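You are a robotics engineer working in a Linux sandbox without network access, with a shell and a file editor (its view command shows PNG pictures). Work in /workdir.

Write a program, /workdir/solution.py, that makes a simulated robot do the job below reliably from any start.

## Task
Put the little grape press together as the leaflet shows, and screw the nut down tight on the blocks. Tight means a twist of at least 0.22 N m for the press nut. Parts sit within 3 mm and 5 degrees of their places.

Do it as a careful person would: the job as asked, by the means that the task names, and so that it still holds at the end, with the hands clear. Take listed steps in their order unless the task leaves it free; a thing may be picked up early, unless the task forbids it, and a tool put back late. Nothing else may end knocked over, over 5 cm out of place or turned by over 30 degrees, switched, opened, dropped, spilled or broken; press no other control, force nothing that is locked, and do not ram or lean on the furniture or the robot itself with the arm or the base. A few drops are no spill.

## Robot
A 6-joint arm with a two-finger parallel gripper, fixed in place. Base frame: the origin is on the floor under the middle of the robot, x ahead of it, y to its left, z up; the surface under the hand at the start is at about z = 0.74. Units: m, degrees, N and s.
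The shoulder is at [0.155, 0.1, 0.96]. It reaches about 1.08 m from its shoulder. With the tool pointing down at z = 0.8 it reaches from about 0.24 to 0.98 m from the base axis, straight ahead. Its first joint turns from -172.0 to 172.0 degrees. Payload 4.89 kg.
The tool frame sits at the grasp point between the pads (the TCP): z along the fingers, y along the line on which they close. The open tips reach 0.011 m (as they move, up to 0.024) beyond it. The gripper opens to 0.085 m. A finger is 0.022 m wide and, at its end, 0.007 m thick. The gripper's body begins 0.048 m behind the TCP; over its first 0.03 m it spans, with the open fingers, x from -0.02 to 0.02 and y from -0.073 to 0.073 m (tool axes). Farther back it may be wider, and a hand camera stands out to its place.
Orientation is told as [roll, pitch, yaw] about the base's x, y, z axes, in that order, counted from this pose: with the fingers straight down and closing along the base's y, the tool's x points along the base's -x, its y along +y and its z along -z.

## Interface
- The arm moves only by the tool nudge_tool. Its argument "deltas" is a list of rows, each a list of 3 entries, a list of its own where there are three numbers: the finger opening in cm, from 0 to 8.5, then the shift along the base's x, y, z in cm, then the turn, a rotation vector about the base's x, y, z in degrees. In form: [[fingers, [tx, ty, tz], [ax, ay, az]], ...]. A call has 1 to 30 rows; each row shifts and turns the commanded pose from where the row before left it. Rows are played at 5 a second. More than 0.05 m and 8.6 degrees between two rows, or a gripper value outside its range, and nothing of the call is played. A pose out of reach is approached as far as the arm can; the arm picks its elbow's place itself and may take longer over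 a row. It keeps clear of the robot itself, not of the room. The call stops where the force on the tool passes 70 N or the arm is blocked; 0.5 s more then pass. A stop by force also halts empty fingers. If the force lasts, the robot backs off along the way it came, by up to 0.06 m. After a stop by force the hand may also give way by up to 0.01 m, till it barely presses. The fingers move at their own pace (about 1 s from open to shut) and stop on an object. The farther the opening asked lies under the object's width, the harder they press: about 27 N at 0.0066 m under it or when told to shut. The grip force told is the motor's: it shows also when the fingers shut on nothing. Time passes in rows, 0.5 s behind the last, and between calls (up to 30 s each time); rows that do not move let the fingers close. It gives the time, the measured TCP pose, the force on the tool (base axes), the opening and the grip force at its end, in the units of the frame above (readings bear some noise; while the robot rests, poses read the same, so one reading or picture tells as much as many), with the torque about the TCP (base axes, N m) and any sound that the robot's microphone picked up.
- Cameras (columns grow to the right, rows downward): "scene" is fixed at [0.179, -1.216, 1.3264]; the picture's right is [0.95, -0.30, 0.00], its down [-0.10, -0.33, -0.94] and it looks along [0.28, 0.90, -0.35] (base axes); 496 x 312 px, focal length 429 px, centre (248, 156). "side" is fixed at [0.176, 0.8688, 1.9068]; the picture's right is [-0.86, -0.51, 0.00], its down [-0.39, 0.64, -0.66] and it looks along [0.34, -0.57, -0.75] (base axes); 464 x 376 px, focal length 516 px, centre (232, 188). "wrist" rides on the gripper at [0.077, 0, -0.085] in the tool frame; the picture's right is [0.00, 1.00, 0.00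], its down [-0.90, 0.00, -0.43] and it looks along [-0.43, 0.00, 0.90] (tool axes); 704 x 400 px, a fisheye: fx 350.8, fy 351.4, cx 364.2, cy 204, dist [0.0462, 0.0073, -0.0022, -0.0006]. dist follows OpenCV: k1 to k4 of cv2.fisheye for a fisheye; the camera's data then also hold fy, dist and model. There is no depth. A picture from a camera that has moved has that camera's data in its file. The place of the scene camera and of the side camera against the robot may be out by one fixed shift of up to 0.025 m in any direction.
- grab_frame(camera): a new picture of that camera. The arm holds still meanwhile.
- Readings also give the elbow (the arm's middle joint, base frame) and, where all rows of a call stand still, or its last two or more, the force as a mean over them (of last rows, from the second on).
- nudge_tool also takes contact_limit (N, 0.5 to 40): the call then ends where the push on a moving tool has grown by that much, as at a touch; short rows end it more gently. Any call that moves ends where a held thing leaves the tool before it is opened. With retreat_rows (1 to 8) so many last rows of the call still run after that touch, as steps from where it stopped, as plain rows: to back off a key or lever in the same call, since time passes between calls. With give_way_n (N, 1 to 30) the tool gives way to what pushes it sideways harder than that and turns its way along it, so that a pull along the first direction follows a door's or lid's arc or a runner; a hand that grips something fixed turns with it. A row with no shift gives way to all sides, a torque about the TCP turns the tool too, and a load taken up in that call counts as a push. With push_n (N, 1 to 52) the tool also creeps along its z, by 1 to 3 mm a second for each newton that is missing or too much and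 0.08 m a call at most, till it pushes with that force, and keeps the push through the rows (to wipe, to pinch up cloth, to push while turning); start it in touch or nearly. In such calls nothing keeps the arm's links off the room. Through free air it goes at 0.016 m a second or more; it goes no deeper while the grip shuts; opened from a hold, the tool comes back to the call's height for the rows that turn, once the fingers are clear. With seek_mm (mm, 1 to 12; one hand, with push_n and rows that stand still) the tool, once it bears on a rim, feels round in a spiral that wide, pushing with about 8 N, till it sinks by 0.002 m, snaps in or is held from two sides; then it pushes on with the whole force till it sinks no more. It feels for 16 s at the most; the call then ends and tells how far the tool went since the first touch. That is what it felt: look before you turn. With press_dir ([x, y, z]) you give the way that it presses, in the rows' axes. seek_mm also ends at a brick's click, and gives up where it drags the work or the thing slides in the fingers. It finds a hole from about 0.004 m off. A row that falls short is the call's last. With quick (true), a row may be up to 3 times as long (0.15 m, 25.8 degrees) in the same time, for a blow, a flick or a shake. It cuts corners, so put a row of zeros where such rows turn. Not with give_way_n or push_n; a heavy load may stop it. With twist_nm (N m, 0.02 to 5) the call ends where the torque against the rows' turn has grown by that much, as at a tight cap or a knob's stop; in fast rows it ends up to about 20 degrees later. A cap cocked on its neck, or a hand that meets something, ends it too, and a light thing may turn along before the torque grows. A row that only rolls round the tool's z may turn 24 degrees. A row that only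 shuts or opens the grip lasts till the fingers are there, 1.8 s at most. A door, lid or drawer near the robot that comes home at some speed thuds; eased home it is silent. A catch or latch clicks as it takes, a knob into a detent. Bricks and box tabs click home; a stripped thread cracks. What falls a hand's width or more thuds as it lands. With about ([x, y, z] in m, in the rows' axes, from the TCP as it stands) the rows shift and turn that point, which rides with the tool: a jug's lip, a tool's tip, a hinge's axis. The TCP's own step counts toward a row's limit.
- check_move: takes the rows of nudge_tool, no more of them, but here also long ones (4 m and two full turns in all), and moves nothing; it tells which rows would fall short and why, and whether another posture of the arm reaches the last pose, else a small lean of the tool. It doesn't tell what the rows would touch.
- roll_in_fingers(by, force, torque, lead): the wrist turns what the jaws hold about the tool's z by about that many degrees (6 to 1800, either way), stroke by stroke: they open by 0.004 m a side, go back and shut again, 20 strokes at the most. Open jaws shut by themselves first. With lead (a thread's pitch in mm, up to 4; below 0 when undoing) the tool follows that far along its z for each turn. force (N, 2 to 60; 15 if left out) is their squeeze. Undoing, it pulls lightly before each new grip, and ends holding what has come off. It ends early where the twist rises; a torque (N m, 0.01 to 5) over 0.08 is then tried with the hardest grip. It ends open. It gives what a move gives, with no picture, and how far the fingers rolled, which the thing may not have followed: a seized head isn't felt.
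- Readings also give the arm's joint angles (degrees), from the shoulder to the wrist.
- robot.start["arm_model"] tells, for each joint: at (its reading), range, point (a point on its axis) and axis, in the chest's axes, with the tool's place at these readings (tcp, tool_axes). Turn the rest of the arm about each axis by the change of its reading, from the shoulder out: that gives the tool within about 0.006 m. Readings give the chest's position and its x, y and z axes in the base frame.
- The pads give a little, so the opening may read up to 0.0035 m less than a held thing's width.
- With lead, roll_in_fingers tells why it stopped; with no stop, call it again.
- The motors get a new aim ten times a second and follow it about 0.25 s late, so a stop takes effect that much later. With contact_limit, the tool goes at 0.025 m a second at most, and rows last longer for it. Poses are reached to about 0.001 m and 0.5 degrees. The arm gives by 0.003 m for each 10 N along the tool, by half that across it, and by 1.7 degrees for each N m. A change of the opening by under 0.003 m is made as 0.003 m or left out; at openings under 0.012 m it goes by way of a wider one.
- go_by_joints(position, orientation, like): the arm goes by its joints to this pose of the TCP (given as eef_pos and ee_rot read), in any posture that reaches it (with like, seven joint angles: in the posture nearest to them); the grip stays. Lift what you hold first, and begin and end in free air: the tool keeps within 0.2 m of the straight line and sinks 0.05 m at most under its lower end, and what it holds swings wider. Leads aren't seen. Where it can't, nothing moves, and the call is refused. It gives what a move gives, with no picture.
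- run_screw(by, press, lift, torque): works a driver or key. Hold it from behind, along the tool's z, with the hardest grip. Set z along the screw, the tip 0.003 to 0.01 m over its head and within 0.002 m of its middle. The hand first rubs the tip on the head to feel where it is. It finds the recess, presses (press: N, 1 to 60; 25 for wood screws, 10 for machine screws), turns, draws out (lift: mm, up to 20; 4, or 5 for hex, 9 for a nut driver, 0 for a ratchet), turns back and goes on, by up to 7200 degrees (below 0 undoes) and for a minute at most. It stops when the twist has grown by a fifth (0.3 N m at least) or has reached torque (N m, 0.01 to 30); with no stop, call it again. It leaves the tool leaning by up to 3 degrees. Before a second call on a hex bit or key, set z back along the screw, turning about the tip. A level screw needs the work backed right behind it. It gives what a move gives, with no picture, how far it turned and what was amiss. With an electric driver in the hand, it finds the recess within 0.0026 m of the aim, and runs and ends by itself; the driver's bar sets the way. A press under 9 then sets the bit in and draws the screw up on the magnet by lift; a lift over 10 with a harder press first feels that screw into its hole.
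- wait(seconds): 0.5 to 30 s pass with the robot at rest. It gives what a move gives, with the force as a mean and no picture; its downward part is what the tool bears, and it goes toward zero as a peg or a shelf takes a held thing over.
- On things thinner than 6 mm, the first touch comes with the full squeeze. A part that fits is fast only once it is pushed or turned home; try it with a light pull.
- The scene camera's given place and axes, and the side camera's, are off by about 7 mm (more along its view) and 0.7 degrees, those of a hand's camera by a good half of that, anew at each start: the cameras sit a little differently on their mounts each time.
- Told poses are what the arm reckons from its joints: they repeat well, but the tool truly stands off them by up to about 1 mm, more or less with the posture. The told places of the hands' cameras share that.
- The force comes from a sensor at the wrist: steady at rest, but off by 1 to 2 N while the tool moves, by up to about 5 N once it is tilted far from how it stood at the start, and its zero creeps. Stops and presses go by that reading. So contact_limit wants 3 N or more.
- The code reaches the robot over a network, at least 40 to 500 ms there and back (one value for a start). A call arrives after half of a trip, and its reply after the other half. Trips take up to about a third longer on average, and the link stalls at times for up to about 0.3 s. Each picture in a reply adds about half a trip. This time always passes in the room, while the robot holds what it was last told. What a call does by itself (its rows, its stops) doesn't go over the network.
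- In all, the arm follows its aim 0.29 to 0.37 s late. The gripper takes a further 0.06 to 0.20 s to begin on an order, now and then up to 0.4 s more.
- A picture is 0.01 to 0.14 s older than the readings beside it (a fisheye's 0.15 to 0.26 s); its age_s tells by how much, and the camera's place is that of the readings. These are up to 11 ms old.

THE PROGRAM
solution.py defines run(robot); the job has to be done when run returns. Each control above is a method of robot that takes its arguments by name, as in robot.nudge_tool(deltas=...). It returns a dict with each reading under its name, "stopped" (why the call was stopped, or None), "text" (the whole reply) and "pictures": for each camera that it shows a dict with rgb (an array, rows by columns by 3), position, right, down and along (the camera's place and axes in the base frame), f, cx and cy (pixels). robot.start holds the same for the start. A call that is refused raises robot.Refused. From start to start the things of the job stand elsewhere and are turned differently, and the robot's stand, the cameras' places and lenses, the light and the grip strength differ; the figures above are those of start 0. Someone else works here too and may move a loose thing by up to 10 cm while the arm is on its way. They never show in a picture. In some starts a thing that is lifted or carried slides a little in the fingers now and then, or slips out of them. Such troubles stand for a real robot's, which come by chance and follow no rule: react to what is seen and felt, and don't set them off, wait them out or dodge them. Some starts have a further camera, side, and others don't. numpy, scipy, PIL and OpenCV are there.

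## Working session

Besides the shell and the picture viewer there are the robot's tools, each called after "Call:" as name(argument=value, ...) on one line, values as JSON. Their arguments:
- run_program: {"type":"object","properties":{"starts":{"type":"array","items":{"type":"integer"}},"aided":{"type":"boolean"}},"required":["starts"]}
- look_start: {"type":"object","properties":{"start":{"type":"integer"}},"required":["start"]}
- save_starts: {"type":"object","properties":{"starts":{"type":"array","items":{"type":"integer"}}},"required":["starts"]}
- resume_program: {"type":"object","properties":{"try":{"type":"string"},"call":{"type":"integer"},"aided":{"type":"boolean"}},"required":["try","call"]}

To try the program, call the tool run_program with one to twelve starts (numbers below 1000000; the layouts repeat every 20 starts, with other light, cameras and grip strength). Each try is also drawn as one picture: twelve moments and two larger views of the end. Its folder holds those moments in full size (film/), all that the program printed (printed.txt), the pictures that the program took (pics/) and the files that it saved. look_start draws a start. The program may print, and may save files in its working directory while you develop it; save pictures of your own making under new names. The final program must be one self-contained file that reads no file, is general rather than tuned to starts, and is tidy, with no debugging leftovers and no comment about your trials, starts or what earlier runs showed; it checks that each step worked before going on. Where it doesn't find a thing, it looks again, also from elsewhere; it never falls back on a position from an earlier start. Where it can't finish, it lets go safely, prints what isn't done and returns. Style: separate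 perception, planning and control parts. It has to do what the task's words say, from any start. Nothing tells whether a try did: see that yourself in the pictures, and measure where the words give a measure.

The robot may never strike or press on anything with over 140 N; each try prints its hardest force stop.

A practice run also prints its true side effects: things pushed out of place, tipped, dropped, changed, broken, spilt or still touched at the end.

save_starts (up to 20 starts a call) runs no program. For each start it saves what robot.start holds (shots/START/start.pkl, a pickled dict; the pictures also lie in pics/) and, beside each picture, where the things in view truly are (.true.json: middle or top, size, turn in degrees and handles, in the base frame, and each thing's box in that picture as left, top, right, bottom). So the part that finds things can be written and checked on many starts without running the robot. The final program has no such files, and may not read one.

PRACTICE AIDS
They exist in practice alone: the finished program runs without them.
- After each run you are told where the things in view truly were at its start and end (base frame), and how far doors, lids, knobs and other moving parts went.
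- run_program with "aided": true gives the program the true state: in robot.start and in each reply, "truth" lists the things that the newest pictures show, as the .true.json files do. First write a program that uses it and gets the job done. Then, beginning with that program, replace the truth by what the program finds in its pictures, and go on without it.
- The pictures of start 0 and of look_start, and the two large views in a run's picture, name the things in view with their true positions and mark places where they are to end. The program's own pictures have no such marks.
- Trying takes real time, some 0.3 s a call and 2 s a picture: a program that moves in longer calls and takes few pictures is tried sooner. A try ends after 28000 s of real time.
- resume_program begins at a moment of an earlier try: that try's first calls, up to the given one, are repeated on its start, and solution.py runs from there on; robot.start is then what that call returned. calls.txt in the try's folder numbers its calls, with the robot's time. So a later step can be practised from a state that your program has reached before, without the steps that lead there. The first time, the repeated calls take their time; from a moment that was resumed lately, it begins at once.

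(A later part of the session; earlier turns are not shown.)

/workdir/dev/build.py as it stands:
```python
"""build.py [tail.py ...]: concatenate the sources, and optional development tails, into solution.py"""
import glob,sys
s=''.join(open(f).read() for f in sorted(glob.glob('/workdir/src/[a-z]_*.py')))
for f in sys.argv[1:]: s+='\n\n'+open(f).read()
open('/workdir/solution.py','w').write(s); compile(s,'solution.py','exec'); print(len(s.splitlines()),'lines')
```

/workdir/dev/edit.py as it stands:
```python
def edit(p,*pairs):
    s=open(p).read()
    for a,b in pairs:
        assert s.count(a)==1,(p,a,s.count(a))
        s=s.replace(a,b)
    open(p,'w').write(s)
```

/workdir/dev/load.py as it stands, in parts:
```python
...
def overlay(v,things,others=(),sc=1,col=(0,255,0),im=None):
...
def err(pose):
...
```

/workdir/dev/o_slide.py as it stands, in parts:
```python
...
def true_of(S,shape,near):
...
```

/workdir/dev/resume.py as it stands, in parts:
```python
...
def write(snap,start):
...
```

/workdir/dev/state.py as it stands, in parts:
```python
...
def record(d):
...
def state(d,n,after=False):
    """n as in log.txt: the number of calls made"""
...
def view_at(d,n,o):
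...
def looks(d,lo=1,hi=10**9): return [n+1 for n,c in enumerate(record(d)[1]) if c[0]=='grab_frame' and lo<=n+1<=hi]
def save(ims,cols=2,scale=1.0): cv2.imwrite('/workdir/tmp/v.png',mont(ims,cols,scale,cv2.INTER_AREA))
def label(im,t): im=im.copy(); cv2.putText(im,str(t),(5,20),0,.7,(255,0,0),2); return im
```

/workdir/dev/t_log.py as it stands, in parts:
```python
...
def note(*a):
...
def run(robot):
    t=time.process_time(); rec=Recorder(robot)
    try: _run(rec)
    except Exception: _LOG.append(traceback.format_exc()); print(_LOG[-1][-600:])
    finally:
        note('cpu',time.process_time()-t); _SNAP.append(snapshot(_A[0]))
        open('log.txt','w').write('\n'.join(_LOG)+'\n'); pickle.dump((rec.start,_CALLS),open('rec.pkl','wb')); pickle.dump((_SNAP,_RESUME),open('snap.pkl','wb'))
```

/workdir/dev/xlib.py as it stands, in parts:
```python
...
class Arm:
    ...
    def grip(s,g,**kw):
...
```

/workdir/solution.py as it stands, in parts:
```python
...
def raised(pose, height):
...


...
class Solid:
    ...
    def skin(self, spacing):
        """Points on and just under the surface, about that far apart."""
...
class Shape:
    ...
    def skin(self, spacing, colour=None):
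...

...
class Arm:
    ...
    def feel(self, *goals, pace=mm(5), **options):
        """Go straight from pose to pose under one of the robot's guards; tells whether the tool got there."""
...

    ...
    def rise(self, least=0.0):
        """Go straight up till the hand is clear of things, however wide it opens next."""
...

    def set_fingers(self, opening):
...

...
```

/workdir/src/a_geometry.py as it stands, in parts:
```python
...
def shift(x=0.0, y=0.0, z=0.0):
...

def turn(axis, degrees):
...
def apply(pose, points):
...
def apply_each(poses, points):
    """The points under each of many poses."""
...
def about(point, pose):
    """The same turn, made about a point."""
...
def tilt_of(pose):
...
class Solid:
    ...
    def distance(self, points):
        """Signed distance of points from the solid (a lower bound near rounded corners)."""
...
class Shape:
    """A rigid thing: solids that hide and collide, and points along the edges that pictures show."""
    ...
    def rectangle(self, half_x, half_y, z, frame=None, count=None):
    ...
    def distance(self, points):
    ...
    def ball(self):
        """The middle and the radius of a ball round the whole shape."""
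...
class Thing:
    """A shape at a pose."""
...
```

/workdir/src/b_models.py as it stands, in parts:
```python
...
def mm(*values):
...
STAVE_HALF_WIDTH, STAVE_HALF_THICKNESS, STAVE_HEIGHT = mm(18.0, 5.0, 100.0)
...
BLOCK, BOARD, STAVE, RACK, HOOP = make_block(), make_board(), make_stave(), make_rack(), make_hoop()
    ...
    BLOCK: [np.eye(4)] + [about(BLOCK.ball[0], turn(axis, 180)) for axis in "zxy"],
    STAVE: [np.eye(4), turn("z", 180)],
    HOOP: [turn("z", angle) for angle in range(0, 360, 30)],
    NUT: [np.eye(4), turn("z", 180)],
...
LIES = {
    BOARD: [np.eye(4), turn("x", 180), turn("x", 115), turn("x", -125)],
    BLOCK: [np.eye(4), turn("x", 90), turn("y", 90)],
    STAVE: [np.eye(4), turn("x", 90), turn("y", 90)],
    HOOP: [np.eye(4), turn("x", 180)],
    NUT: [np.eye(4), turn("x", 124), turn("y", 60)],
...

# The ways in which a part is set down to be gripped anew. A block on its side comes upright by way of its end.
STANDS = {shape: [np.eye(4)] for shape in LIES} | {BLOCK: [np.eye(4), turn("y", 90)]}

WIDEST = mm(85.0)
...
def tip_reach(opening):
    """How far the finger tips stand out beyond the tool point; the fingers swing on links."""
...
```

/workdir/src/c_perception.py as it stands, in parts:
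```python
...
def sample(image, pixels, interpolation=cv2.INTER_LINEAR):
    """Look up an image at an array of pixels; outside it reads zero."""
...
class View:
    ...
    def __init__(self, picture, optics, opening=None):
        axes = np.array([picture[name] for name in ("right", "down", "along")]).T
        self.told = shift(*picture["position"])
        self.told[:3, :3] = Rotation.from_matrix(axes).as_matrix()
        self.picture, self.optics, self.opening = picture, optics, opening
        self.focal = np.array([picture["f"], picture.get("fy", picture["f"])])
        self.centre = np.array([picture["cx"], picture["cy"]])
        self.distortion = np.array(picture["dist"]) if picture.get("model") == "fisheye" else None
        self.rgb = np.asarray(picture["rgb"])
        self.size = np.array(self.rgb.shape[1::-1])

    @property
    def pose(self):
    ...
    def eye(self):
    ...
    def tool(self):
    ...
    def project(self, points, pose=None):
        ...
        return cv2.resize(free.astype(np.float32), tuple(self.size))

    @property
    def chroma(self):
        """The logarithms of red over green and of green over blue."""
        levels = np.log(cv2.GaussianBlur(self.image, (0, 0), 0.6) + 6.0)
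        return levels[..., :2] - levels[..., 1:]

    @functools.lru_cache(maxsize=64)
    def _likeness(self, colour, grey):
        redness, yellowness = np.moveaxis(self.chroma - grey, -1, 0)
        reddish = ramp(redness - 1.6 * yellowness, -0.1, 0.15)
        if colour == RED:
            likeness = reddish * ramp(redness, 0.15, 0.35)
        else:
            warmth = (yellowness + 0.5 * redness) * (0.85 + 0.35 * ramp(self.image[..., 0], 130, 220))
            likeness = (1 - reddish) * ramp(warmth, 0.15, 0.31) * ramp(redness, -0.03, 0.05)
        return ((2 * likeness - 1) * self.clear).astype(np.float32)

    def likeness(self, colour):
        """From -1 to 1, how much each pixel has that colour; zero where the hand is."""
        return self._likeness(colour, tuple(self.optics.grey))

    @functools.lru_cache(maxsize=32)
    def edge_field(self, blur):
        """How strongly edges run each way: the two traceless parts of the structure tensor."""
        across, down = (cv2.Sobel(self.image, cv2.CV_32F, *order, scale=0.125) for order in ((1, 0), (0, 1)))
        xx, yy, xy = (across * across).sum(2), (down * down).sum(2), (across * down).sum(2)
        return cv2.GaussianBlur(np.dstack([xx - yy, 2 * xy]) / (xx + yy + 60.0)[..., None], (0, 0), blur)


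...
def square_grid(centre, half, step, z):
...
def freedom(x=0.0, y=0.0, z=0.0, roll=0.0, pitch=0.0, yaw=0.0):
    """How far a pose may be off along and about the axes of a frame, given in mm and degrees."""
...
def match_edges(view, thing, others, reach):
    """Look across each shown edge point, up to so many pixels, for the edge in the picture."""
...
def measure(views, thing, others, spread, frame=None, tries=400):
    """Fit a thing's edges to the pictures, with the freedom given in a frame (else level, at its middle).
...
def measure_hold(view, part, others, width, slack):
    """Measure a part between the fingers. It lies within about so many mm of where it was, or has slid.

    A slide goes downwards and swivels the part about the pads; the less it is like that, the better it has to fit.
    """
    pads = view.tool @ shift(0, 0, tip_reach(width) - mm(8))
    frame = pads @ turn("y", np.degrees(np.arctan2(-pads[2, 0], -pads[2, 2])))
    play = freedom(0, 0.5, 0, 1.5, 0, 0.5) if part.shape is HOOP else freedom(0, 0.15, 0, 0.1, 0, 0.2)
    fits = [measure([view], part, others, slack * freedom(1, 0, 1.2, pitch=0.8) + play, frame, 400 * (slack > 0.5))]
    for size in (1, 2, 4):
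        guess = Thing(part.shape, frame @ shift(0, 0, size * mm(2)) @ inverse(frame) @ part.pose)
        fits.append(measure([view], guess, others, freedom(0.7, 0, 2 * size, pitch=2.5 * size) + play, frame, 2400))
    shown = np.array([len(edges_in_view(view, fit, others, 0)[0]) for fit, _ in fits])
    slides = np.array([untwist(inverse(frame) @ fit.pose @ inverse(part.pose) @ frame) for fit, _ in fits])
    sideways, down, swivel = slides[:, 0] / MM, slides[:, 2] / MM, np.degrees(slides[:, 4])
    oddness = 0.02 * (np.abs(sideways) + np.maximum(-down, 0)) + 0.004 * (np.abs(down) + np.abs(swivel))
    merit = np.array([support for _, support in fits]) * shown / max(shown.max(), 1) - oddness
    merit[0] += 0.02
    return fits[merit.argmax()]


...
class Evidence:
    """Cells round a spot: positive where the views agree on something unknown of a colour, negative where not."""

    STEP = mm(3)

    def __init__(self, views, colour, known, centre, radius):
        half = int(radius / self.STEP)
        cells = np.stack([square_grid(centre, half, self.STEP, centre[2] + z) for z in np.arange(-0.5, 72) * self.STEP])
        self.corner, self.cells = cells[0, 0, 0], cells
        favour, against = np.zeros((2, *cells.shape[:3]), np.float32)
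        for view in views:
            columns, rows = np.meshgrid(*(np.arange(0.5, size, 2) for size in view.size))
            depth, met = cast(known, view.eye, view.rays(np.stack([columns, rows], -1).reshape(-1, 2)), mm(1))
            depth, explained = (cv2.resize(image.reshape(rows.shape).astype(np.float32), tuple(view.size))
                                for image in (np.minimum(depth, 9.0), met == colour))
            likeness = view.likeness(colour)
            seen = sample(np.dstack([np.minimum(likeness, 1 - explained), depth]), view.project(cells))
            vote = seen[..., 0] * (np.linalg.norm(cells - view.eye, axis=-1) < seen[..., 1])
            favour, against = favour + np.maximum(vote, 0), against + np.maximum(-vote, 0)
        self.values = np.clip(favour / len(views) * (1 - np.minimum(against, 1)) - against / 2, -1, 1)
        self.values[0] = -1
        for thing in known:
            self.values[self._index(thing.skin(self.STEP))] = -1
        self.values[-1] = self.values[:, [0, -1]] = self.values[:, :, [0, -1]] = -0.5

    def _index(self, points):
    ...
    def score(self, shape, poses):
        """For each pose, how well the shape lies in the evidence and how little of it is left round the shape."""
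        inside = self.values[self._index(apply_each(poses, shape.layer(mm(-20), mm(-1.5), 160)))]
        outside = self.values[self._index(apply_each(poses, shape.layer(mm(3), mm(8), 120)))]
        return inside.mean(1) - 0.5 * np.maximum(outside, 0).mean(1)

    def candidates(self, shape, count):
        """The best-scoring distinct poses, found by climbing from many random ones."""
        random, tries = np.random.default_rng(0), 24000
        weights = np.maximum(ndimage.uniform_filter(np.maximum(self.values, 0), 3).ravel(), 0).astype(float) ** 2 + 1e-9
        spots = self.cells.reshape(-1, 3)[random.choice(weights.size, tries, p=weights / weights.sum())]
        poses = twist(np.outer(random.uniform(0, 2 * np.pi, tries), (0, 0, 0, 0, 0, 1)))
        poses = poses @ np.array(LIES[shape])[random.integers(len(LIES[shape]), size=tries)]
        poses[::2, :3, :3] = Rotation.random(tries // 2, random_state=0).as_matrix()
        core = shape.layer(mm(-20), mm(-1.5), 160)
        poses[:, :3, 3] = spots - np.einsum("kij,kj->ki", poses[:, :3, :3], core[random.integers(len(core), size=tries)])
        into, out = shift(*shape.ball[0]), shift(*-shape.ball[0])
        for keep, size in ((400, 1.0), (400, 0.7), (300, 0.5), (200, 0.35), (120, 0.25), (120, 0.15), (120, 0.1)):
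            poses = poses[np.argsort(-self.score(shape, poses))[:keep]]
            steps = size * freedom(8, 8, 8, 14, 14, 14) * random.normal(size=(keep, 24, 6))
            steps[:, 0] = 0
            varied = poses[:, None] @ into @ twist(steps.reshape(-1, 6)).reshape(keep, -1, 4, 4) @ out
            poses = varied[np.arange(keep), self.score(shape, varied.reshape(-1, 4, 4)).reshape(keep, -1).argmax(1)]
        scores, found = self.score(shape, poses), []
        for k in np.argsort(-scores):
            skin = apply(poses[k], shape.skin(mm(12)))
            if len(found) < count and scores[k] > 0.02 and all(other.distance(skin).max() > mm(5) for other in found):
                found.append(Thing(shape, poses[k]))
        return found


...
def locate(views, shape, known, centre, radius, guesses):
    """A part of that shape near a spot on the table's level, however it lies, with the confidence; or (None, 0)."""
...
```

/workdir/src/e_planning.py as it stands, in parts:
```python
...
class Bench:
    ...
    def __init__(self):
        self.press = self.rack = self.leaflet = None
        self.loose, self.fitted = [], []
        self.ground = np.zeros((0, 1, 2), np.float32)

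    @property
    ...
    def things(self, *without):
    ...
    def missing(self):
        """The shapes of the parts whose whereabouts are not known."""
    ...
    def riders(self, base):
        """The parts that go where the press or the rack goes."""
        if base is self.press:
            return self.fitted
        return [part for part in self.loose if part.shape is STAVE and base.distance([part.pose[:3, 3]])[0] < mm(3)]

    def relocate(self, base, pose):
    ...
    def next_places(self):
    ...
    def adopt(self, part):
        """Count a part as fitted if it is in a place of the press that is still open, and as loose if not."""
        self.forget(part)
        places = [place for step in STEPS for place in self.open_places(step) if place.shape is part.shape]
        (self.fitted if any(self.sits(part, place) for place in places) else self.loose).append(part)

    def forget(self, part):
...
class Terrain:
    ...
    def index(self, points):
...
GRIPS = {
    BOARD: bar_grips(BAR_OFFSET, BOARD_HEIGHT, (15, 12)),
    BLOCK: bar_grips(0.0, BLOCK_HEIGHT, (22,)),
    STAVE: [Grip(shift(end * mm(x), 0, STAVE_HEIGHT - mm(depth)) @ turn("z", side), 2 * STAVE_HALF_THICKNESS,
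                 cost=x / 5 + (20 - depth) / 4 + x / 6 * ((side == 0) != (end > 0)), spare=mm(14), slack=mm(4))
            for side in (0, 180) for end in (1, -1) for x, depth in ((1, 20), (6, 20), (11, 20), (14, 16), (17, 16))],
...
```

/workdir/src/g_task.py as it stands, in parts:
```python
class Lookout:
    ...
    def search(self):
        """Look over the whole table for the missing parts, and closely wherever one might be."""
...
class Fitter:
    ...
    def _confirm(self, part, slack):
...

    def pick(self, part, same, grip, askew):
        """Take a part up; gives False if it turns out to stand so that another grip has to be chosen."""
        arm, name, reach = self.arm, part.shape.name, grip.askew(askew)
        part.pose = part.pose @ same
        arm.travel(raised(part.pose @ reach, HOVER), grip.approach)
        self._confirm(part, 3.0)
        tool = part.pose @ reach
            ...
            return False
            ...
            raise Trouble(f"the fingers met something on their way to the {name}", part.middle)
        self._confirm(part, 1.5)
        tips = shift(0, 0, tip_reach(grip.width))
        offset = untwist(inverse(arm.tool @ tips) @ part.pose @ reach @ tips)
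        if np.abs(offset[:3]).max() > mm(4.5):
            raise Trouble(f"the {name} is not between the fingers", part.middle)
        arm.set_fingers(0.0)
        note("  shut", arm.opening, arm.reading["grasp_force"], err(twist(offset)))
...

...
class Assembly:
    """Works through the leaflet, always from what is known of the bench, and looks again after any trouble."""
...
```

```bash
cd /workdir && cat > tmp/e1.py <<'EOF'
exec(open('/workdir/dev/edit.py').read())
edit('/workdir/src/c_perception.py',
('''        self.size = np.array(self.rgb.shape[1::-1])
''','''        self.size = np.array(self.rgb.shape[1::-1])
        self._likenesses, self._edge_fields = {}, {}
'''),
('''    @functools.lru_cache(maxsize=64)
    def _likeness(self, colour, grey):
        redness, yellowness = np.moveaxis(self.chroma - grey, -1, 0)
''','''    def _likeness(self, colour):
        redness, yellowness = np.moveaxis(self.chroma - self.optics.grey, -1, 0)
'''),
('''        return self._likeness(colour, tuple(self.optics.grey))

    @functools.lru_cache(maxsize=32)
    def edge_field(self, blur):
        """How strongly edges run each way: the two traceless parts of the structure tensor."""
        across, down = (cv2.Sobel(self.image, cv2.CV_32F, *order, scale=0.125) for order in ((1, 0), (0, 1)))
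        xx, yy, xy = (across * across).sum(2), (down * down).sum(2), (across * down).sum(2)
        return cv2.GaussianBlur(np.dstack([xx - yy, 2 * xy]) / (xx + yy + 60.0)[..., None], (0, 0), blur)
''','''        key = colour, *self.optics.grey
        if key not in self._likenesses:
            self._likenesses[key] = self._likeness(colour)
        return self._likenesses[key]

    def edge_field(self, blur):
        """How strongly edges run each way: the two traceless parts of the structure tensor."""
        if blur not in self._edge_fields:
            across, down = (cv2.Sobel(self.image, cv2.CV_32F, *order, scale=0.125) for order in ((1, 0), (0, 1)))
            xx, yy, xy = (across * across).sum(2), (down * down).sum(2), (across * down).sum(2)
            field = np.dstack([xx - yy, 2 * xy]) / (xx + yy + 60.0)[..., None]
            self._edge_fields[blur] = cv2.GaussianBlur(field, (0, 0), blur)
        return self._edge_fields[blur]
'''),
('''        half = int(radius / self.STEP)
        cells = np.stack([square_grid(centre, half, self.STEP, centre[2] + z) for z in np.arange(-0.5, 72) * self.STEP])
        self.corner, self.cells = cells[0, 0, 0], cells
        favour, against = np.zeros((2, *cells.shape[:3]), np.float32)
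''','''        floor = square_grid(centre, int(radius / self.STEP), self.STEP, centre[2] - self.STEP / 2)
        self.corner = floor[0, 0]
        favour, against = np.zeros((2, self.LAYERS, *floor.shape[:2]), np.float32)
'''),
('''            likeness = view.likeness(colour)
            seen = sample(np.dstack([np.minimum(likeness, 1 - explained), depth]), view.project(cells))
            vote = seen[..., 0] * (np.linalg.norm(cells - view.eye, axis=-1) < seen[..., 1])
            favour, against = favour + np.maximum(vote, 0), against + np.maximum(-vote, 0)
''','''            unexplained = np.dstack([np.minimum(view.likeness(colour), 1 - explained), depth])
            for layer in range(self.LAYERS):
                cells = floor + (0, 0, layer * self.STEP)
                seen = sample(unexplained, view.project(cells))
                vote = seen[..., 0] * (np.linalg.norm(cells - view.eye, axis=-1) < seen[..., 1])
                favour[layer] += np.maximum(vote, 0)
                against[layer] += np.maximum(-vote, 0)
'''),
('''    STEP = mm(3)

    def __init__(self, views''','''    STEP, LAYERS = mm(3), 73

    def __init__(self, views'''),
('''        inside = self.values[self._index(apply_each(poses, shape.layer(mm(-20), mm(-1.5), 160)))]
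        outside = self.values[self._index(apply_each(poses, shape.layer(mm(3), mm(8), 120)))]
        return inside.mean(1) - 0.5 * np.maximum(outside, 0).mean(1)
''','''        scores = []
        for some in np.array_split(poses, 1 + len(poses) // 500):
            inside = self.values[self._index(apply_each(some, shape.layer(mm(-20), mm(-1.5), 160)))]
            outside = self.values[self._index(apply_each(some, shape.layer(mm(3), mm(8), 120)))]
            scores.append(inside.mean(1) - 0.5 * np.maximum(outside, 0).mean(1))
        return np.concatenate(scores)
'''),
('''        spots = self.cells.reshape(-1, 3)[random.choice(weights.size, tries, p=weights / weights.sum())]
''','''        cells = np.unravel_index(random.choice(weights.size, tries, p=weights / weights.sum()), self.values.shape)
        spots = self.corner + self.STEP * np.stack(cells[::-1], 1)
'''),
('''    merit[0] += 0.02
''','''    merit[0] += 0.02 if slack > 0.5 else 0.08
'''),
)
EOF
python3 tmp/e1.py && cat > dev/o_prof.py <<'EOF'
"""o_prof.py RUN CALL: profile a replay up to a call"""
import sys,cProfile,pstats,resource
exec(open('/workdir/dev/state.py').read())
d,lo,hi=sys.argv[1],int(sys.argv[2]),int(sys.argv[3]); spot=np.array(eval(sys.argv[4]))
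S=state(d,hi); views=[view_at(d,n,S.optics) for n in looks(d,lo,hi)]; print(len(views),[s.name for s in S.bench.missing()])
print('rss',resource.getrusage(0).ru_maxrss/1e3)
spot[2]=S.bench.level
pr=cProfile.Profile(); pr.enable()
for shape in dict.fromkeys(S.bench.missing()):
    part,sure=locate(views,shape,S.bench.things(),spot,0.18,[]); print(sure,part and err(part.pose))
pr.disable(); pstats.Stats(pr).sort_stats('cumtime').print_stats(16)
print('rss',resource.getrusage(0).ru_maxrss/1e3)
EOF
python3 dev/o_prof.py 021_start9 295 303 "[0.547,0.734,0.8]" | cut -c1-140
```

```text
4 ['stave']
rss 199.54
0.7744565217391305 [407.8 854.0 757.7 | 97.5 -45.5 97.5]
         1569956 function calls (1569945 primitive calls) in 3.905 seconds

   Ordered by: cumulative time
   List reduced from 314 to 16 due to restriction <16>

   ncalls  tottime  percall  cumtime  percall filename:lineno(function)
        1    0.001    0.001    3.905    3.905 /workdir/src/c_perception.py:603(locate)
       11    0.001    0.000    2.241    0.204 /workdir/src/c_perception.py:372(measure)
     1456    0.136    0.000    1.639    0.001 /workdir/src/a_geometry.py:259(cast)
       11    0.008    0.001    1.134    0.103 /workdir/src/c_perception.py:357(lock_on)
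      220    0.013    0.000    1.041    0.005 /workdir/src/c_perception.py:281(edges_in_view)
      176    0.015    0.000    0.921    0.005 /workdir/src/c_perception.py:311(match_edges)
       55    0.001    0.000    0.916    0.017 {built-in method builtins.sum}
      220    0.000    0.000    0.915    0.004 /workdir/src/c_perception.py:366(<genexpr>)
      176    0.031    0.000    0.915    0.005 /workdir/src/c_perception.py:347(edge_merit)
        1    0.061    0.061    0.877    0.877 /workdir/src/c_perception.py:529(__init__)
    35896    0.832    0.000    0.832    0.000 {method 'reduce' of 'numpy.ufunc' objects}
     8931    0.250    0.000    0.773    0.000 /workdir/src/a_geometry.py:119(hit)
     4392    0.383    0.000    0.643    0.000 /workdir/src/c_perception.py:62(project)
        1    0.025    0.025    0.500    0.500 /workdir/src/c_perception.py:564(candidates)
        8    0.000    0.000    0.473    0.059 /workdir/src/c_perception.py:590(settle)
       15    0.108    0.007    0.442    0.029 /workdir/src/c_perception.py:555(score)


rss 281.92
```

```bash
cd /workdir && cat dev/o_slide.py | head -12 && python3 - <<'EOF'
exec(open('/workdir/dev/state.py').read())
st,calls,_,_=record('021_start9')
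for n in (303,334,336,340,342,346,361):
    print(n,[ (t['name'],np.round(t['centre'],3).tolist(),t.get('yaw'),t.get('tilt')) for t in calls[n-1][2].get('truth',[]) if 'stave' in t['name'] and (abs(t['centre'][2]-0.835)>.003 or t.get('tilt',0)>3)])
print(calls[302][2]['truth'][0])
EOF
grep -l 'locate stave' runs/*/log.txt
```

```text
"""true in-hand motion since the pick (tool frame, mm) against the believed one"""
exec(open('/workdir/dev/state.py').read())
NAMES={BOARD:'half board',BLOCK:'notched block',STAVE:'oak stave',HOOP:'hoop',NUT:'nut'}
def true_of(S,shape,near):
    c=[t for t in S.reply.get('truth',[]) if NAMES[shape] in t['name']]
    t=min(c,key=lambda t:np.linalg.norm(np.array(t['centre'])-near),default=None)
    return t if t and np.linalg.norm(np.array(t['centre'])-near)<.03 else None
if __name__=='__main__':
  for d in sys.argv[2:]:
    first=None; cnt=0
    for n in looks(d):
        S=state(d,n,after=True)
303 [('oak stave', [0.223, 0.71, 0.798], -35.0, 0), ('oak stave', [0.249, 0.747, 0.798], -35.0, 0), ('oak stave', [0.441, 0.816, 0.758], -50.0, 90)]
334 [('oak stave', [0.441, 0.816, 0.758], -50.0, 90)]
336 [('oak stave', [0.441, 0.816, 0.758], -50.0, 90)]
340 [('oak stave', [0.275, 0.785, 0.839], -35.0, 1)]
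342 [('oak stave', [0.275, 0.785, 0.819], -35.0, 1)]
346 [('oak stave', [0.274, 0.785, 0.798], -35.0, 0)]
361 []
{'name': 'grape press', 'centre': [0.587, 0.616, 0.827], 'size': [0.218, 0.244, 0.173], 'yaw': 140.0, 'tilt': 0, 'foot_top_z': [0.74, 0.913]}
runs/018_start3/log.txt
runs/019_start0/log.txt
runs/019_start1/log.txt
runs/019_start6/log.txt
runs/021_start9/log.txt
```

```bash
cd /workdir && rm -f tmp/v.png && python3 - <<'EOF'
exec(open('/workdir/dev/state.py').read())
d='021_start9'; ims=[]
S=state(d,336,after=True); part=[p for p in S.bench.loose if p.shape is STAVE and tilt_of(p.pose)>45][0]
for n in (334,336)+tuple(looks(d,295,303)):
    v=view_at(d,n,S.optics)
    for z in (0.005,0.095):
        c=v.project(apply(part.pose,[[0,0,z]]))[0]; 
        im=cv2.getRectSubPix(v.rgb[:,:,::-1].copy(),(80,80),tuple(map(float,c)))
        ims.append(label(cv2.resize(im,None,fx=4,fy=4,interpolation=cv2.INTER_CUBIC),f'{n} z={z}'))
save(ims,4)
EOF
```

```text
(no output)
```

View /workdir/tmp/v.png

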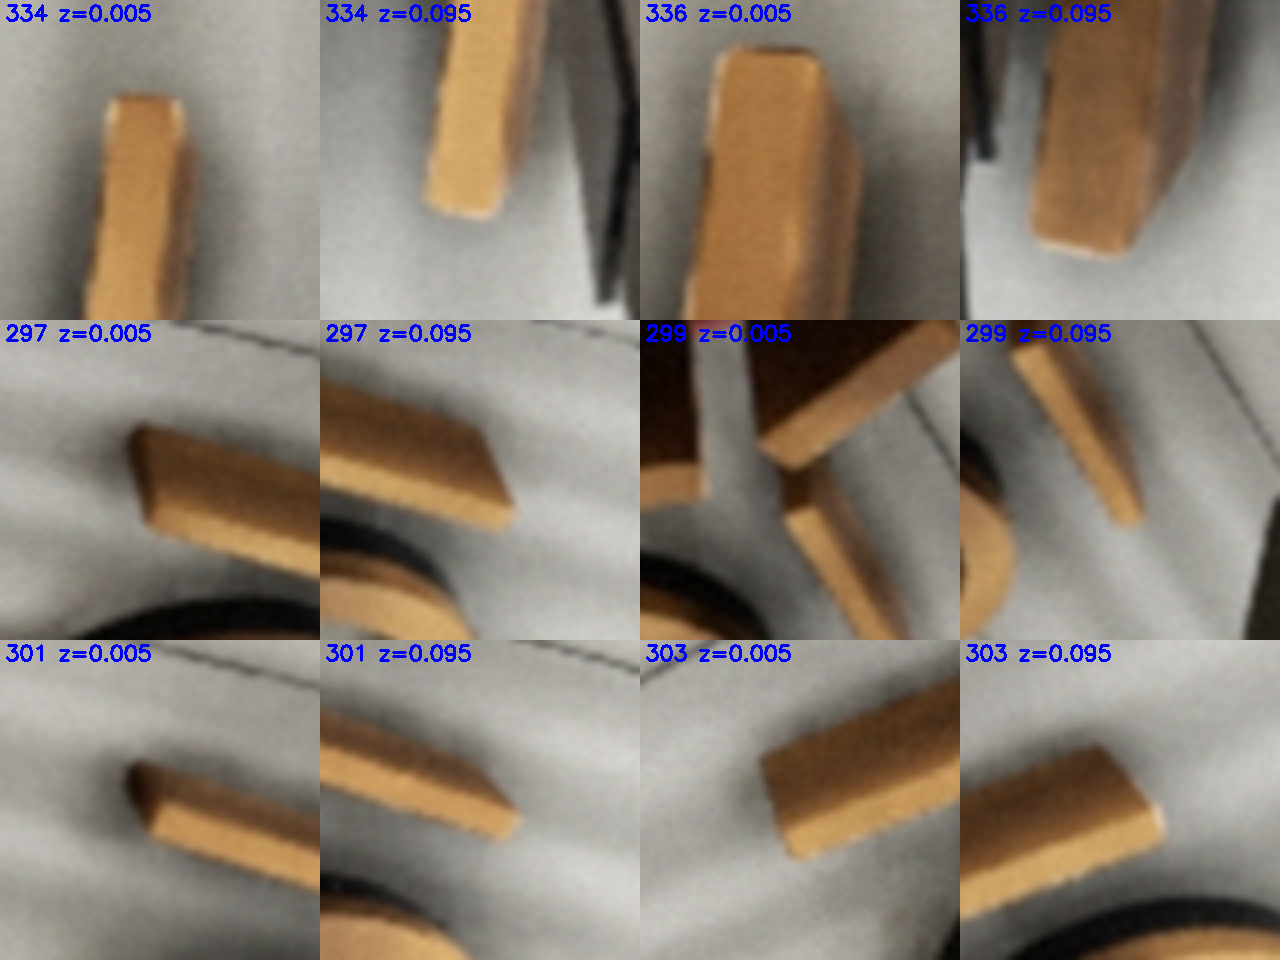

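```bash
cd /workdir && cat > dev/o_flip.py <<'EOF'
exec(open('/workdir/dev/state.py').read())
FLIP=about(STAVE.ball[0],turn('x',180))
def ends_shape():
    s=Shape('stave'); s.solids=STAVE.solids
    x,y=STAVE_HALF_WIDTH,STAVE_HALF_THICKNESS
    s.rectangle(x - mm(0.9), y - mm(0.1), STAVE_HEIGHT - mm(0.05), count=12)
    s.rectangle(x - mm(0.6), y - mm(1), 0.0, count=12)
    return s
ENDS=ends_shape()
def score(v,part,O):
    out=[]
    for f in (np.eye(4),FLIP):
        fit,sup=measure([v],Thing(STAVE,part.pose@f),O,freedom(.5,.5,1,yaw=.5),tries=0)
        local,pix,nrm,n=match_edges(v,Thing(ENDS,fit.pose),O,2)
        r=((v.project(apply(fit.pose,local))-pix)*nrm).sum(1)
        out+=[sup,np.sum(np.exp(-(r/.7)**2))/max(n,1),n]
    return out
def one(d):
    rows=[]; L=looks(d); log=open(f'/workdir/runs/{d}/log.txt').read().splitlines()
    ns=[int(l.split()[0]) for l in log if 'confirm stave' in l]
    for n in ns:
        S=state(d,n,after=True); v=view_at(d,n,S.optics); P=[p for p in S.bench.loose if p.shape is STAVE]
        if not P: continue
        part=min(P,key=lambda p:p.distance([v.tool[:3,3]+(0,0,0 if S.reply and 0 else 0)])[0] if 0 else np.linalg.norm((p.middle-v.tool[:3,3])[:2]))
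        dist=part.distance([v.tool[:3,3]])[0]
        rows.append((d,n,tilt_of(part.pose),dist,*score(v,part,S.bench.things(part))))
    return rows
if __name__=='__main__':
    import multiprocessing as mp
    rows=sum(mp.Pool(2).map(one,sys.argv[1:],1),[])
    for far in (0,1):
        R=np.array([r[2:] for r in rows if r[2]<10 and (r[3]>.02)==far])
        print('far',far,len(R),'sup diff',np.round(np.percentile(R[:,2]-R[:,5],[0,5,25,50,75,100]),2),'ends diff',np.round(np.percentile(R[:,3]-R[:,6],[0,5,25,50,75,100]),2))
    for r in rows:
        if r[2]>10: print(r[:2],np.round(r[2:],2))
EOF
python3 dev/o_flip.py 021_start{2,5,7,8,9} 019_start{0,1,3,6}
```

```text
far 0 85 sup diff [-0.17 -0.12 -0.03  0.05  0.13  0.38] ends diff [-0.24 -0.12 -0.05  0.04  0.17  0.37]
far 1 101 sup diff [-0.35 -0.19 -0.03  0.04  0.14  0.38] ends diff [-0.32 -0.19 -0.04  0.04  0.18  0.4 ]
('021_start9', 334) [9.0e+01 7.0e-02 7.4e-01 7.8e-01 4.0e+01 7.2e-01 6.6e-01 4.0e+01]
('021_start9', 336) [9.0e+01 1.0e-02 6.5e-01 6.6e-01 2.6e+01 6.9e-01 6.8e-01 2.4e+01]
```

```bash
cd /workdir && cat > tmp/e2.py <<'EOF'
exec(open('/workdir/dev/edit.py').read())
edit('/workdir/src/b_models.py',
('''# The ways in which a part is set down to be gripped anew. A block on its side comes upright by way of its end.
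STANDS = {shape: [np.eye(4)] for shape in LIES} | {BLOCK: [np.eye(4), turn("y", 90)]}
''','''# The ways in which a part is set down to be gripped anew: upright, or half way there.
STANDS = {shape: [np.eye(4)] + [turn("y", 90)] * (shape in (BLOCK, STAVE)) for shape in LIES}
'''))
edit('/workdir/src/e_planning.py',
('''        self.loose, self.fitted = [], []
''','''        self.loose, self.fitted = [], []
        self.tumbled = False  # whether a stave has fallen over, so that it may come up on its head
'''),
('''        self.forget(part)
        places = [place''','''        self.forget(part)
        self.tumbled |= part.shape is STAVE and tilt_of(part.pose) > 45
        places = [place'''),
('''        return [part for part in self.loose if part.shape is STAVE and base.distance([part.pose[:3, 3]])[0] < mm(3)]
''','''        return [part for part in self.loose if part.shape is STAVE and base.distance(part.skin(mm(12))).min() < mm(3)]
'''))
edit('/workdir/src/g_task.py',
('''    def pick(self, part, same, grip, askew):
''','''    def _on_its_head(self, stave, tool, grip):
        """Pinch a standing stave's upper end with the very tips: the tapered foot feels thinner than the head."""
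        self.arm.feel(raised(tool, STAVE_HEIGHT - grip.tips[2, 3] - mm(3)), contact_limit=8)
        self.arm.set_fingers(0.0)
        thinner = grip.width - self.arm.opening
        note("  pinch", self.arm.opening)
        self.arm.set_fingers(grip.approach)
        if not mm(0.5) < thinner < mm(3):
            return False
        stave.pose = stave.pose @ about(STAVE.ball[0], turn("x", 180))
        self.arm.rise()
        return True

    def pick(self, part, same, grip, askew):
'''),
('''        self._confirm(part, 1.5)
        tips =''','''        self._confirm(part, 1.5)
        if self.bench.tumbled and grip in GRIPS[STAVE] and not askew:
            if self._on_its_head(part, part.pose @ reach, grip):
                return False
            arm.feel(part.pose @ reach, contact_limit=8)
        tips ='''))
edit('/workdir/dev/t_log.py',
("note('cpu',time.process_time()-t)","note('cpu',time.process_time()-t,'rss',__import__('resource').getrusage(0).ru_maxrss/1e3)"))
open('/workdir/dev/build.py','w').write('''"""build.py [--final | tail.py ...]: concatenate the sources, and optional development tails, into solution.py"""
import glob,sys,re
s=''.join(open(f).read() for f in sorted(glob.glob('/workdir/src/[a-z]_*.py')))
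if sys.argv[1:]==['--final']:
    s=re.sub(r'(?m)^ *note\\(.*\\)\\n','',s); assert not re.search(r'\\b(note|err)\\(',s)
else:
    for f in sys.argv[1:]: s+='\\n\\n'+open(f).read()
open('/workdir/solution.py','w').write(s); compile(s,'solution.py','exec'); print(len(s.splitlines()),'lines')
''')
EOF
python3 tmp/e2.py; grep -v confidence runs/021_start5/log.txt | grep 'plan\|left' | cut -c1-120 | sed -n 10,24p
```

```text
107   left 0.704 [-0.4 0.1 0.3 | 0.0 0.0 0.1]
107 plan block press 0 [26.0 0.0 16.0 | 23.5 0.0 178.5] [0.0 28.0 107.0 | 0.0 0.0 0.0]
121   left 0.872 [0.4 0.1 -0.3 | 0.0 0.0 0.2]
121 plan stave press 0 [17.0 0.0 84.0 | 0.0 0.0 0.0] [-56.3 -32.5 45.0 | 0.0 0.0 120.0]
137   left 0.684 [-0.7 0.8 -0.1 | 0.0 0.0 0.1]
137 plan stave press 0 [-17.0 0.0 84.0 | 0.0 0.0 180.0] [56.3 -32.5 45.0 | -0.0 -0.0 -120.0]
151   left 0.839 [0.1 -0.3 0.4 | 0.0 0.0 -0.4]
151 plan stave press 0 [17.0 0.0 84.0 | 0.0 0.0 0.0] [-41.8 49.8 45.0 | 0.0 0.0 40.0]
165   left 0.825 [1.0 0.3 -0.2 | 0.0 0.0 0.2]
165 plan stave press 0 [-14.0 0.0 84.0 | 0.0 0.0 180.0] [41.8 49.8 45.0 | 0.0 0.0 -40.0]
179   left 0.696 [0.4 -0.6 -0.5 | 0.0 0.0 0.6]
179 plan stave press 0 [-1.0 0.0 80.0 | 0.0 0.0 0.0] [-64.0 11.3 45.0 | 0.0 0.0 80.0]
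193   left 0.873 [0.1 0.5 0.3 | 0.0 0.0 0.4]
193 plan stave press 0 [1.0 0.0 80.0 | 0.0 0.0 180.0] [64.0 11.3 45.0 | 0.0 0.0 -80.0]
207   left 0.677 [0.3 -0.2 -0.0 | 0.0 0.0 0.2]
```

```bash
cd /workdir && grep -v confidence runs/021_start5/log.txt | grep 'plan\|left' | cut -c1-120 | sed -n 25,32p; python3 dev/resume.py 021_start5 235 && cat > tmp/t_flip.py <<'EOF'
_init2=Assembly.__init__
def _init3(self,robot):
    _init2(self,robot)
    st=[p for p in self.bench.loose if p.shape is STAVE][0]; st.pose=st.pose@about(STAVE.ball[0],turn('x',180)); self.bench.tumbled=True
Assembly.__init__=_init3
Assembly.done=property(lambda s: s.bench.next_places()[0].shape is HOOP)
EOF
python3 dev/build.py dev/t_log.py tmp/t_resume.py tmp/t_flip.py
```

```text
207 plan stave press 0 [-1.0 0.0 80.0 | 0.0 0.0 0.0] [-22.2 -61.1 45.0 | 0.0 0.0 160.0]
222   left 0.75 [-0.3 0.3 -0.2 | 0.0 0.0 0.4]
222 plan stave press 0 [6.0 0.0 80.0 | 0.0 0.0 0.0] [22.2 -61.1 45.0 | -0.0 -0.0 -160.0]
236   left 0.667 [0.1 -0.1 -0.1 | 0.0 0.0 0.0]
236 plan stave press 0 [-1.0 0.0 80.0 | 0.0 0.0 180.0] [0.0 65.0 45.0 | 0.0 0.0 0.0]
250   left 0.645 [0.4 -0.2 0.2 | 0.0 0.0 1.2]
261 plan hoop press 0 [70.3 -0.0 17.0 | 0.0 0.0 90.0] [0.0 0.0 129.5 | 0.0 0.0 0.0]
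276   left 0.828 [-0.5 0.3 0.7 | 0.0 0.0 0.0]
2234 lines
```

```bash
cd /workdir && python3 dev/resume.py 021_start5 236 && python3 dev/build.py dev/t_log.py tmp/t_resume.py tmp/t_flip.py; sed -n 232,240p runs/021_start5/calls.txt | cut -c1-120
```

```text
2234 lines
232 566.9 s grab_frame
233 571.4 s nudge_tool
234 573.3 s nudge_tool
235 575.5 s nudge_tool
236 575.6 s grab_frame
237 580.3 s nudge_tool
238 580.4 s grab_frame
239 585.6 s nudge_tool
240 585.6 s grab_frame
```

Call:
resume_program(try="021_start5", call=236, aided=true)

```text
start 5: the program ran to its end; ended at 744 s after 66 calls; force stops 0; side effects: none; picture: runs/022_start5/film.png
truly, at the start (base frame, m): grape press middle [0.558, 0.422, 0.827], turned -63.0 degrees; half board middle [0.668, 0.195, 0.758], turned -177.0 degrees; half board middle [0.744, 0.048, 0.758], turned 98.0 degrees; notched block middle [0.812, 0.139, 0.759], turned 1.0 degrees; notched block middle [0.769, 0.478, 0.759], turned -54.0 degrees; notched block middle [0.744, 0.339, 0.759], turned 30.0 degrees; notched block middle [0.993, 0.293, 0.759], turned -147.0 degrees; oak stave middle [0.283, 0.613, 0.798], turned -63.0 degrees; oak stave middle [0.307, 0.567, 0.798], turned -63.0 degrees; oak stave middle [0.331, 0.52, 0.798], turned -63.0 degrees; oak stave middle [0.323, 0.633, 0.798], turned -63.0 degrees; oak stave middle [0.347, 0.587, 0.798], turned -63.0 degrees; oak stave middle [0.371, 0.541, 0.798], turned -63.0 degrees; oak stave middle [0.363, 0.654, 0.798], turned -63.0 degrees; oak stave middle [0.387, 0.608, 0.798], turned -63.0 degrees; oak stave middle [0.411, 0.562, 0.798], turned -63.0 degrees
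truly, at the end (base frame, m): grape press middle [0.558, 0.422, 0.827], turned -63.0 degrees; half board middle [0.542, 0.414, 0.803], turned 117.0 degrees; half board middle [0.597, 0.443, 0.803], turned -63.0 degrees; notched block middle [0.545, 0.415, 0.866], turned -63.0 degrees; notched block middle [0.557, 0.453, 0.834], turned 27.0 degrees; notched block middle [0.582, 0.403, 0.834], turned 27.0 degrees; notched block middle [0.595, 0.44, 0.866], turned -63.0 degrees; oak stave middle [0.628, 0.457, 0.835], turned 118.0 degrees; oak stave middle [0.609, 0.376, 0.835], turned -143.0 degrees; oak stave middle [0.595, 0.488, 0.835], turned -23.0 degrees; oak stave middle [0.525, 0.38, 0.835], turned -43.0 degrees; oak stave middle [0.551, 0.49, 0.835], turned -163.0 degrees; oak stave middle [0.566, 0.363, 0.835], turned -3.0 degrees; oak stave middle [0.505, 0.42, 0.835], turned -83.0 degrees; oak stave middle [0.633, 0.413, 0.835], turned -104.0 degrees; oak stave middle [0.514, 0.463, 0.835], turned 57.0 degrees
Not done: 1 x hoop not fitted; 1 x nut not fitted; the nut is not screwed tight.
```

```bash
cd /workdir && grep -v confidence runs/022_start5/log.txt | cut -c1-140; python3 - <<'EOF'
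exec(open('/workdir/dev/state.py').read())
st,calls,_,_=record('022_start5')
for n in looks('022_start5')[::3]:
    print(n,[(np.round(t['centre'],3).tolist(),t.get('tilt')) for t in calls[n-1][2].get('truth',[]) if 'stave' in t['name'] and (abs(t['centre'][2]-0.835)>.003 or t.get('tilt',0)>3)])
EOF
```

```text
  0 plan stave None 0 [4.2 0.0 59.2 | -0.0 -135.0 -0.0] [594.5 157.6 757.3 | -23.5 87.8 23.5]
  2   confirm stave 0.958 [-0.4 0.6 -0.2 | 0.0 0.0 -0.1]
  4   confirm stave 0.792 [0.0 -0.2 0.8 | 0.0 0.0 -0.2]
  5   shut 0.01 35.6 [-0.3 -0.1 0.6 | 0.3 0.3 0.0]
  9   hold 0.673 [0.3 -0.1 1.3 | -0.1 -0.2 -0.1]
 11   hold 0.673 [0.4 -0.1 1.3 | -0.1 -0.2 -0.1]
 12   touch [-0.4 -0.3 -0.3 | 0.0 -0.3 0.0] [0.4, -0.2, 2.5]
 15   left 0.75 [0.9 0.2 0.7 | -0.1 0.0 0.0]
 15 plan stave rack 0 [4.2 0.0 83.8 | 0.0 -45.0 0.0] [52.0 45.0 8.0 | 0.0 0.0 0.0]
 17   confirm stave 0.812 [0.7 0.5 -1.1 | -0.1 0.0 0.0]
 19   confirm stave 0.583 [0.7 -0.3 -0.5 | -0.2 0.0 0.0]
 20   shut 0.01 35.9 [0.2 -0.2 0.9 | 0.2 -0.2 -0.4]
 24   hold 0.683 [2.1 -0.0 3.3 | -0.0 -1.8 -0.0]
 24     base 0.957 [-0.3 0.1 -0.2 | 0.0 0.0 -0.0] off [3.4 -0.5 40.3 | -0.0 -1.8 0.3]
 26   hold 0.717 [2.1 -0.1 3.2 | -0.0 -1.8 -0.0]
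 26     base 0.946 [-0.1 -0.0 -0.1 | 0.0 0.0 0.0] off [0.1 -0.4 22.7 | -0.1 0.1 -0.1]
 27   touch [0.3 -0.3 -1.8 | -0.1 -0.1 -0.1] [-0.1, 0.8, 3.2]
 30   left 0.735 [-1.4 -0.3 -1.3 | 0.0 0.0 -0.4]
 30 plan stave press 0 [-1.0 0.0 80.0 | 0.0 0.0 180.0] [0.0 65.0 45.0 | 0.0 0.0 0.0]
 32   confirm stave 0.597 [4.2 0.2 -0.0 | 0.0 0.0 -0.2]
 34   confirm stave 0.568 [0.4 0.0 -0.2 | 0.0 0.0 -0.1]
 36   pinch 0.01
 39   shut 0.01 36 [0.3 -0.3 0.9 | 0.0 -0.1 -0.2]
 42   hold 0.717 [-0.3 -0.0 0.6 | 0.0 0.2 -0.0]
 42     base 0.855 [0.1 -0.2 0.1 | 0.0 0.0 0.2] off [-0.2 21.8 45.0 | -0.1 -0.3 -0.1]
 44   hold 0.711 [-1.3 0.0 1.3 | -0.0 -2.8 0.0]
 44     base 0.832 [-0.0 0.2 0.2 | 0.0 0.0 -0.0] off [-4.6 -0.3 23.6 | -0.1 2.7 -0.1]
 45   touch [-0.2 -0.5 18.5 | -0.2 0.2 -0.2] [1.1, 0.6, 1.4]
 46   seek [-1.1 1.5 16.2 | 0.0 0.5 -0.8] None
 48   hold 0.862 [-0.1 -0.0 -0.4 | 0.0 5.3 0.0]
 48     base 0.882 [-0.3 0.1 -0.2 | 0.0 0.0 0.1] off [15.4 21.8 43.5 | -0.2 -8.6 0.5]
 50   hold 0.773 [-0.4 -0.0 -0.2 | 0.0 5.4 0.0]
 50     base 0.872 [0.2 -0.3 0.0 | 0.0 0.0 -0.1] off [-0.3 1.0 24.3 | 0.3 -0.4 0.5]
 51   touch [0.7 0.8 -0.3 | 0.3 -0.4 0.4] [0.2, 0.9, 1.6]
 54   left 0.623 [1.2 0.2 -0.1 | 0.0 0.0 -0.1]
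 65     refind press 0.642 [0.1 0.5 0.0 | 0.0 0.0 -0.2]
 65     check block 0.793 [0.2 0.1 0.3 | 0.0 0.0 0.1]
 65     check block 0.785 [0.6 0.1 0.4 | 0.0 0.0 0.4]
 66 cpu 14.4 rss 213
2 [([0.283, 0.613, 0.798], 0)]
11 [([0.636, 0.182, 0.767], 90)]
19 [([0.636, 0.182, 0.758], 90)]
30 [([0.285, 0.609, 0.798], 180)]
42 [([0.646, 0.468, 0.88], 180)]
50 [([0.628, 0.458, 0.86], 180)]
58 [([0.628, 0.457, 0.835], 180)]
65 [([0.628, 0.457, 0.835], 180)]
```

```bash
cd /workdir && rm -f tmp/v.png && python3 - <<'EOF'
exec(open('/workdir/dev/state.py').read())
d='022_start5'
st,calls,_,_=record(d)
for n in range(33,41):
    r=calls[n-1][2]
    if 'eef_pos' in r: print(n,calls[n-1][0],r['eef_pos'],r['gripper_width'],r['grasp_force'],'tip z',r['eef_pos'][2]-tip_reach(r['gripper_width']),r['wrist_force'])
S=state(d,34,after=True); part=[p for p in S.bench.loose if p.shape is STAVE][0]; print(part.pose[:3,3])
ims=[]
for dd,n in ((d,32),(d,34),('021_start5',238),('021_start5',240)):
    S=state(dd,n,after=True); part=[p for p in S.bench.loose if p.shape is STAVE][0]; v=view_at(dd,n,S.optics)
    c=v.project(apply(part.pose,[[0,0,.1]]))[0]
    im=cv2.getRectSubPix(v.rgb[:,:,::-1].copy(),(110,130),tuple(map(float,c)))
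    ims.append(label(cv2.resize(im,None,fx=3,fy=3,interpolation=cv2.INTER_CUBIC),f'{dd} {n}'))
save(ims,4)
EOF
```

```text
33 nudge_tool [0.285, 0.6101, 0.8519] 0.0236 0.1 tip z 0.8277461724816264 [0.2, 1.1, 1.1]
35 nudge_tool [0.2848, 0.6102, 0.8688] 0.024 0.1 tip z 0.8446685725716572 [0.4, 1.0, 0.2]
36 nudge_tool [0.2848, 0.6102, 0.8687] 0.01 35.7 tip z 0.8442021739541399 [-0.1, 0.7, 0.6]
37 nudge_tool [0.2848, 0.6103, 0.8688] 0.024 0.1 tip z 0.8446685725716572 [0.6, 1.0, 0.0]
38 nudge_tool [0.2848, 0.6101, 0.8527] 0.024 0.1 tip z 0.8285685725716572 [0.2, 0.6, 0.6]
39 nudge_tool [0.2848, 0.6101, 0.8527] 0.01 36.0 tip z 0.8282021739541399 [0.6, 0.6, 0.5]
40 nudge_tool [0.2848, 0.6101, 0.8765] 0.01 35.8 tip z 0.8520021739541397 [0.7, 0.8, -0.9]
[0.28568875 0.60901504 0.74726446]
```

View /workdir/tmp/v.png

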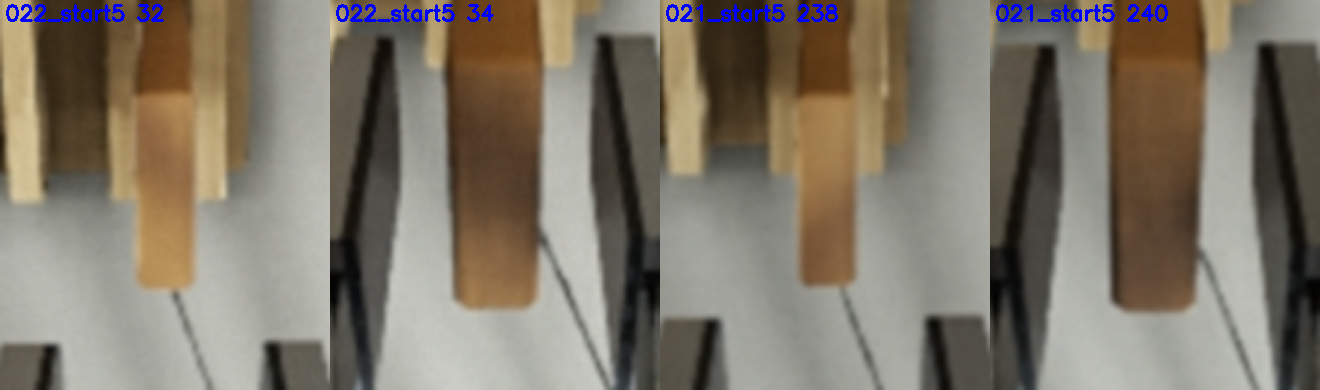

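```bash
cd /workdir && cat > tmp/e3.py <<'EOF'
exec(open('/workdir/dev/edit.py').read())
import re
s=open('/workdir/src/g_task.py').read()
a=s.index('    def _on_its_head'); b=s.index('    def pick(')
s=s[:a]+s[b:]; open('/workdir/src/g_task.py','w').write(s)
edit('/workdir/src/g_task.py',
('''        if self.bench.tumbled and grip in GRIPS[STAVE] and not askew:
            if self._on_its_head(part, part.pose @ reach, grip):
                return False
            arm.feel(part.pose @ reach, contact_limit=8)
''',''))
edit('/workdir/src/e_planning.py',
('''        self.tumbled = False  # whether a stave has fallen over, so that it may come up on its head
''',''),
('''        self.tumbled |= part.shape is STAVE and tilt_of(part.pose) > 45
''',''))
edit('/workdir/src/b_models.py',
('''    STAVE: [np.eye(4), turn("z", 180)],
''','''    STAVE: [np.eye(4)] + [about(STAVE.ball[0], turn(axis, 180)) for axis in "zxy"],
'''))
EOF
python3 tmp/e3.py; rm -f tmp/v.png; python3 - <<'EOF'
exec(open('/workdir/dev/o_slide.py').read().split("if __name__")[0])
d='022_start5'; ims=[]
for n in (42,44,48):
    S=state(d,n); A=state(d,n,after=True); v=S.view
    t=true_of(S,STAVE,(v.tool@A.held.pose@shift(0,0,.05))[:3,3]); print(n,t and (t['centre'],t['tilt']),Thing(STAVE,v.tool@S.held.pose).middle,Thing(STAVE,v.tool@A.held.pose).middle)
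    O=S.bench.things()+v.hand
    im=overlay(v,[Thing(STAVE,v.tool@S.held.pose)],O,3,(255,0,0)); im=overlay(v,[Thing(STAVE,v.tool@A.held.pose)],O,3,(0,255,0),im)
    ims.append(label(im[300:1000,880:1320],n))
    if n==44:
        print(measure([v],Thing(STAVE,v.tool@S.held.pose),S.bench.things(),freedom(.3,.1,.3,pitch=.3),tries=0)[1])
save(ims,3)
EOF
```

```text
42 ([0.646, 0.468, 0.88], 180) [0.6463723  0.46813412 0.87916089] [0.64616918 0.46860191 0.8794959 ]
44 ([0.627, 0.457, 0.86], 180) [0.62709768 0.45809672 0.85898621] [0.62591015 0.460291   0.85823094]
0.5652173913043478
48 ([0.65, 0.461, 0.878], 172) [0.6477094  0.46652552 0.87513321] [0.65020222 0.46189616 0.87742826]
```

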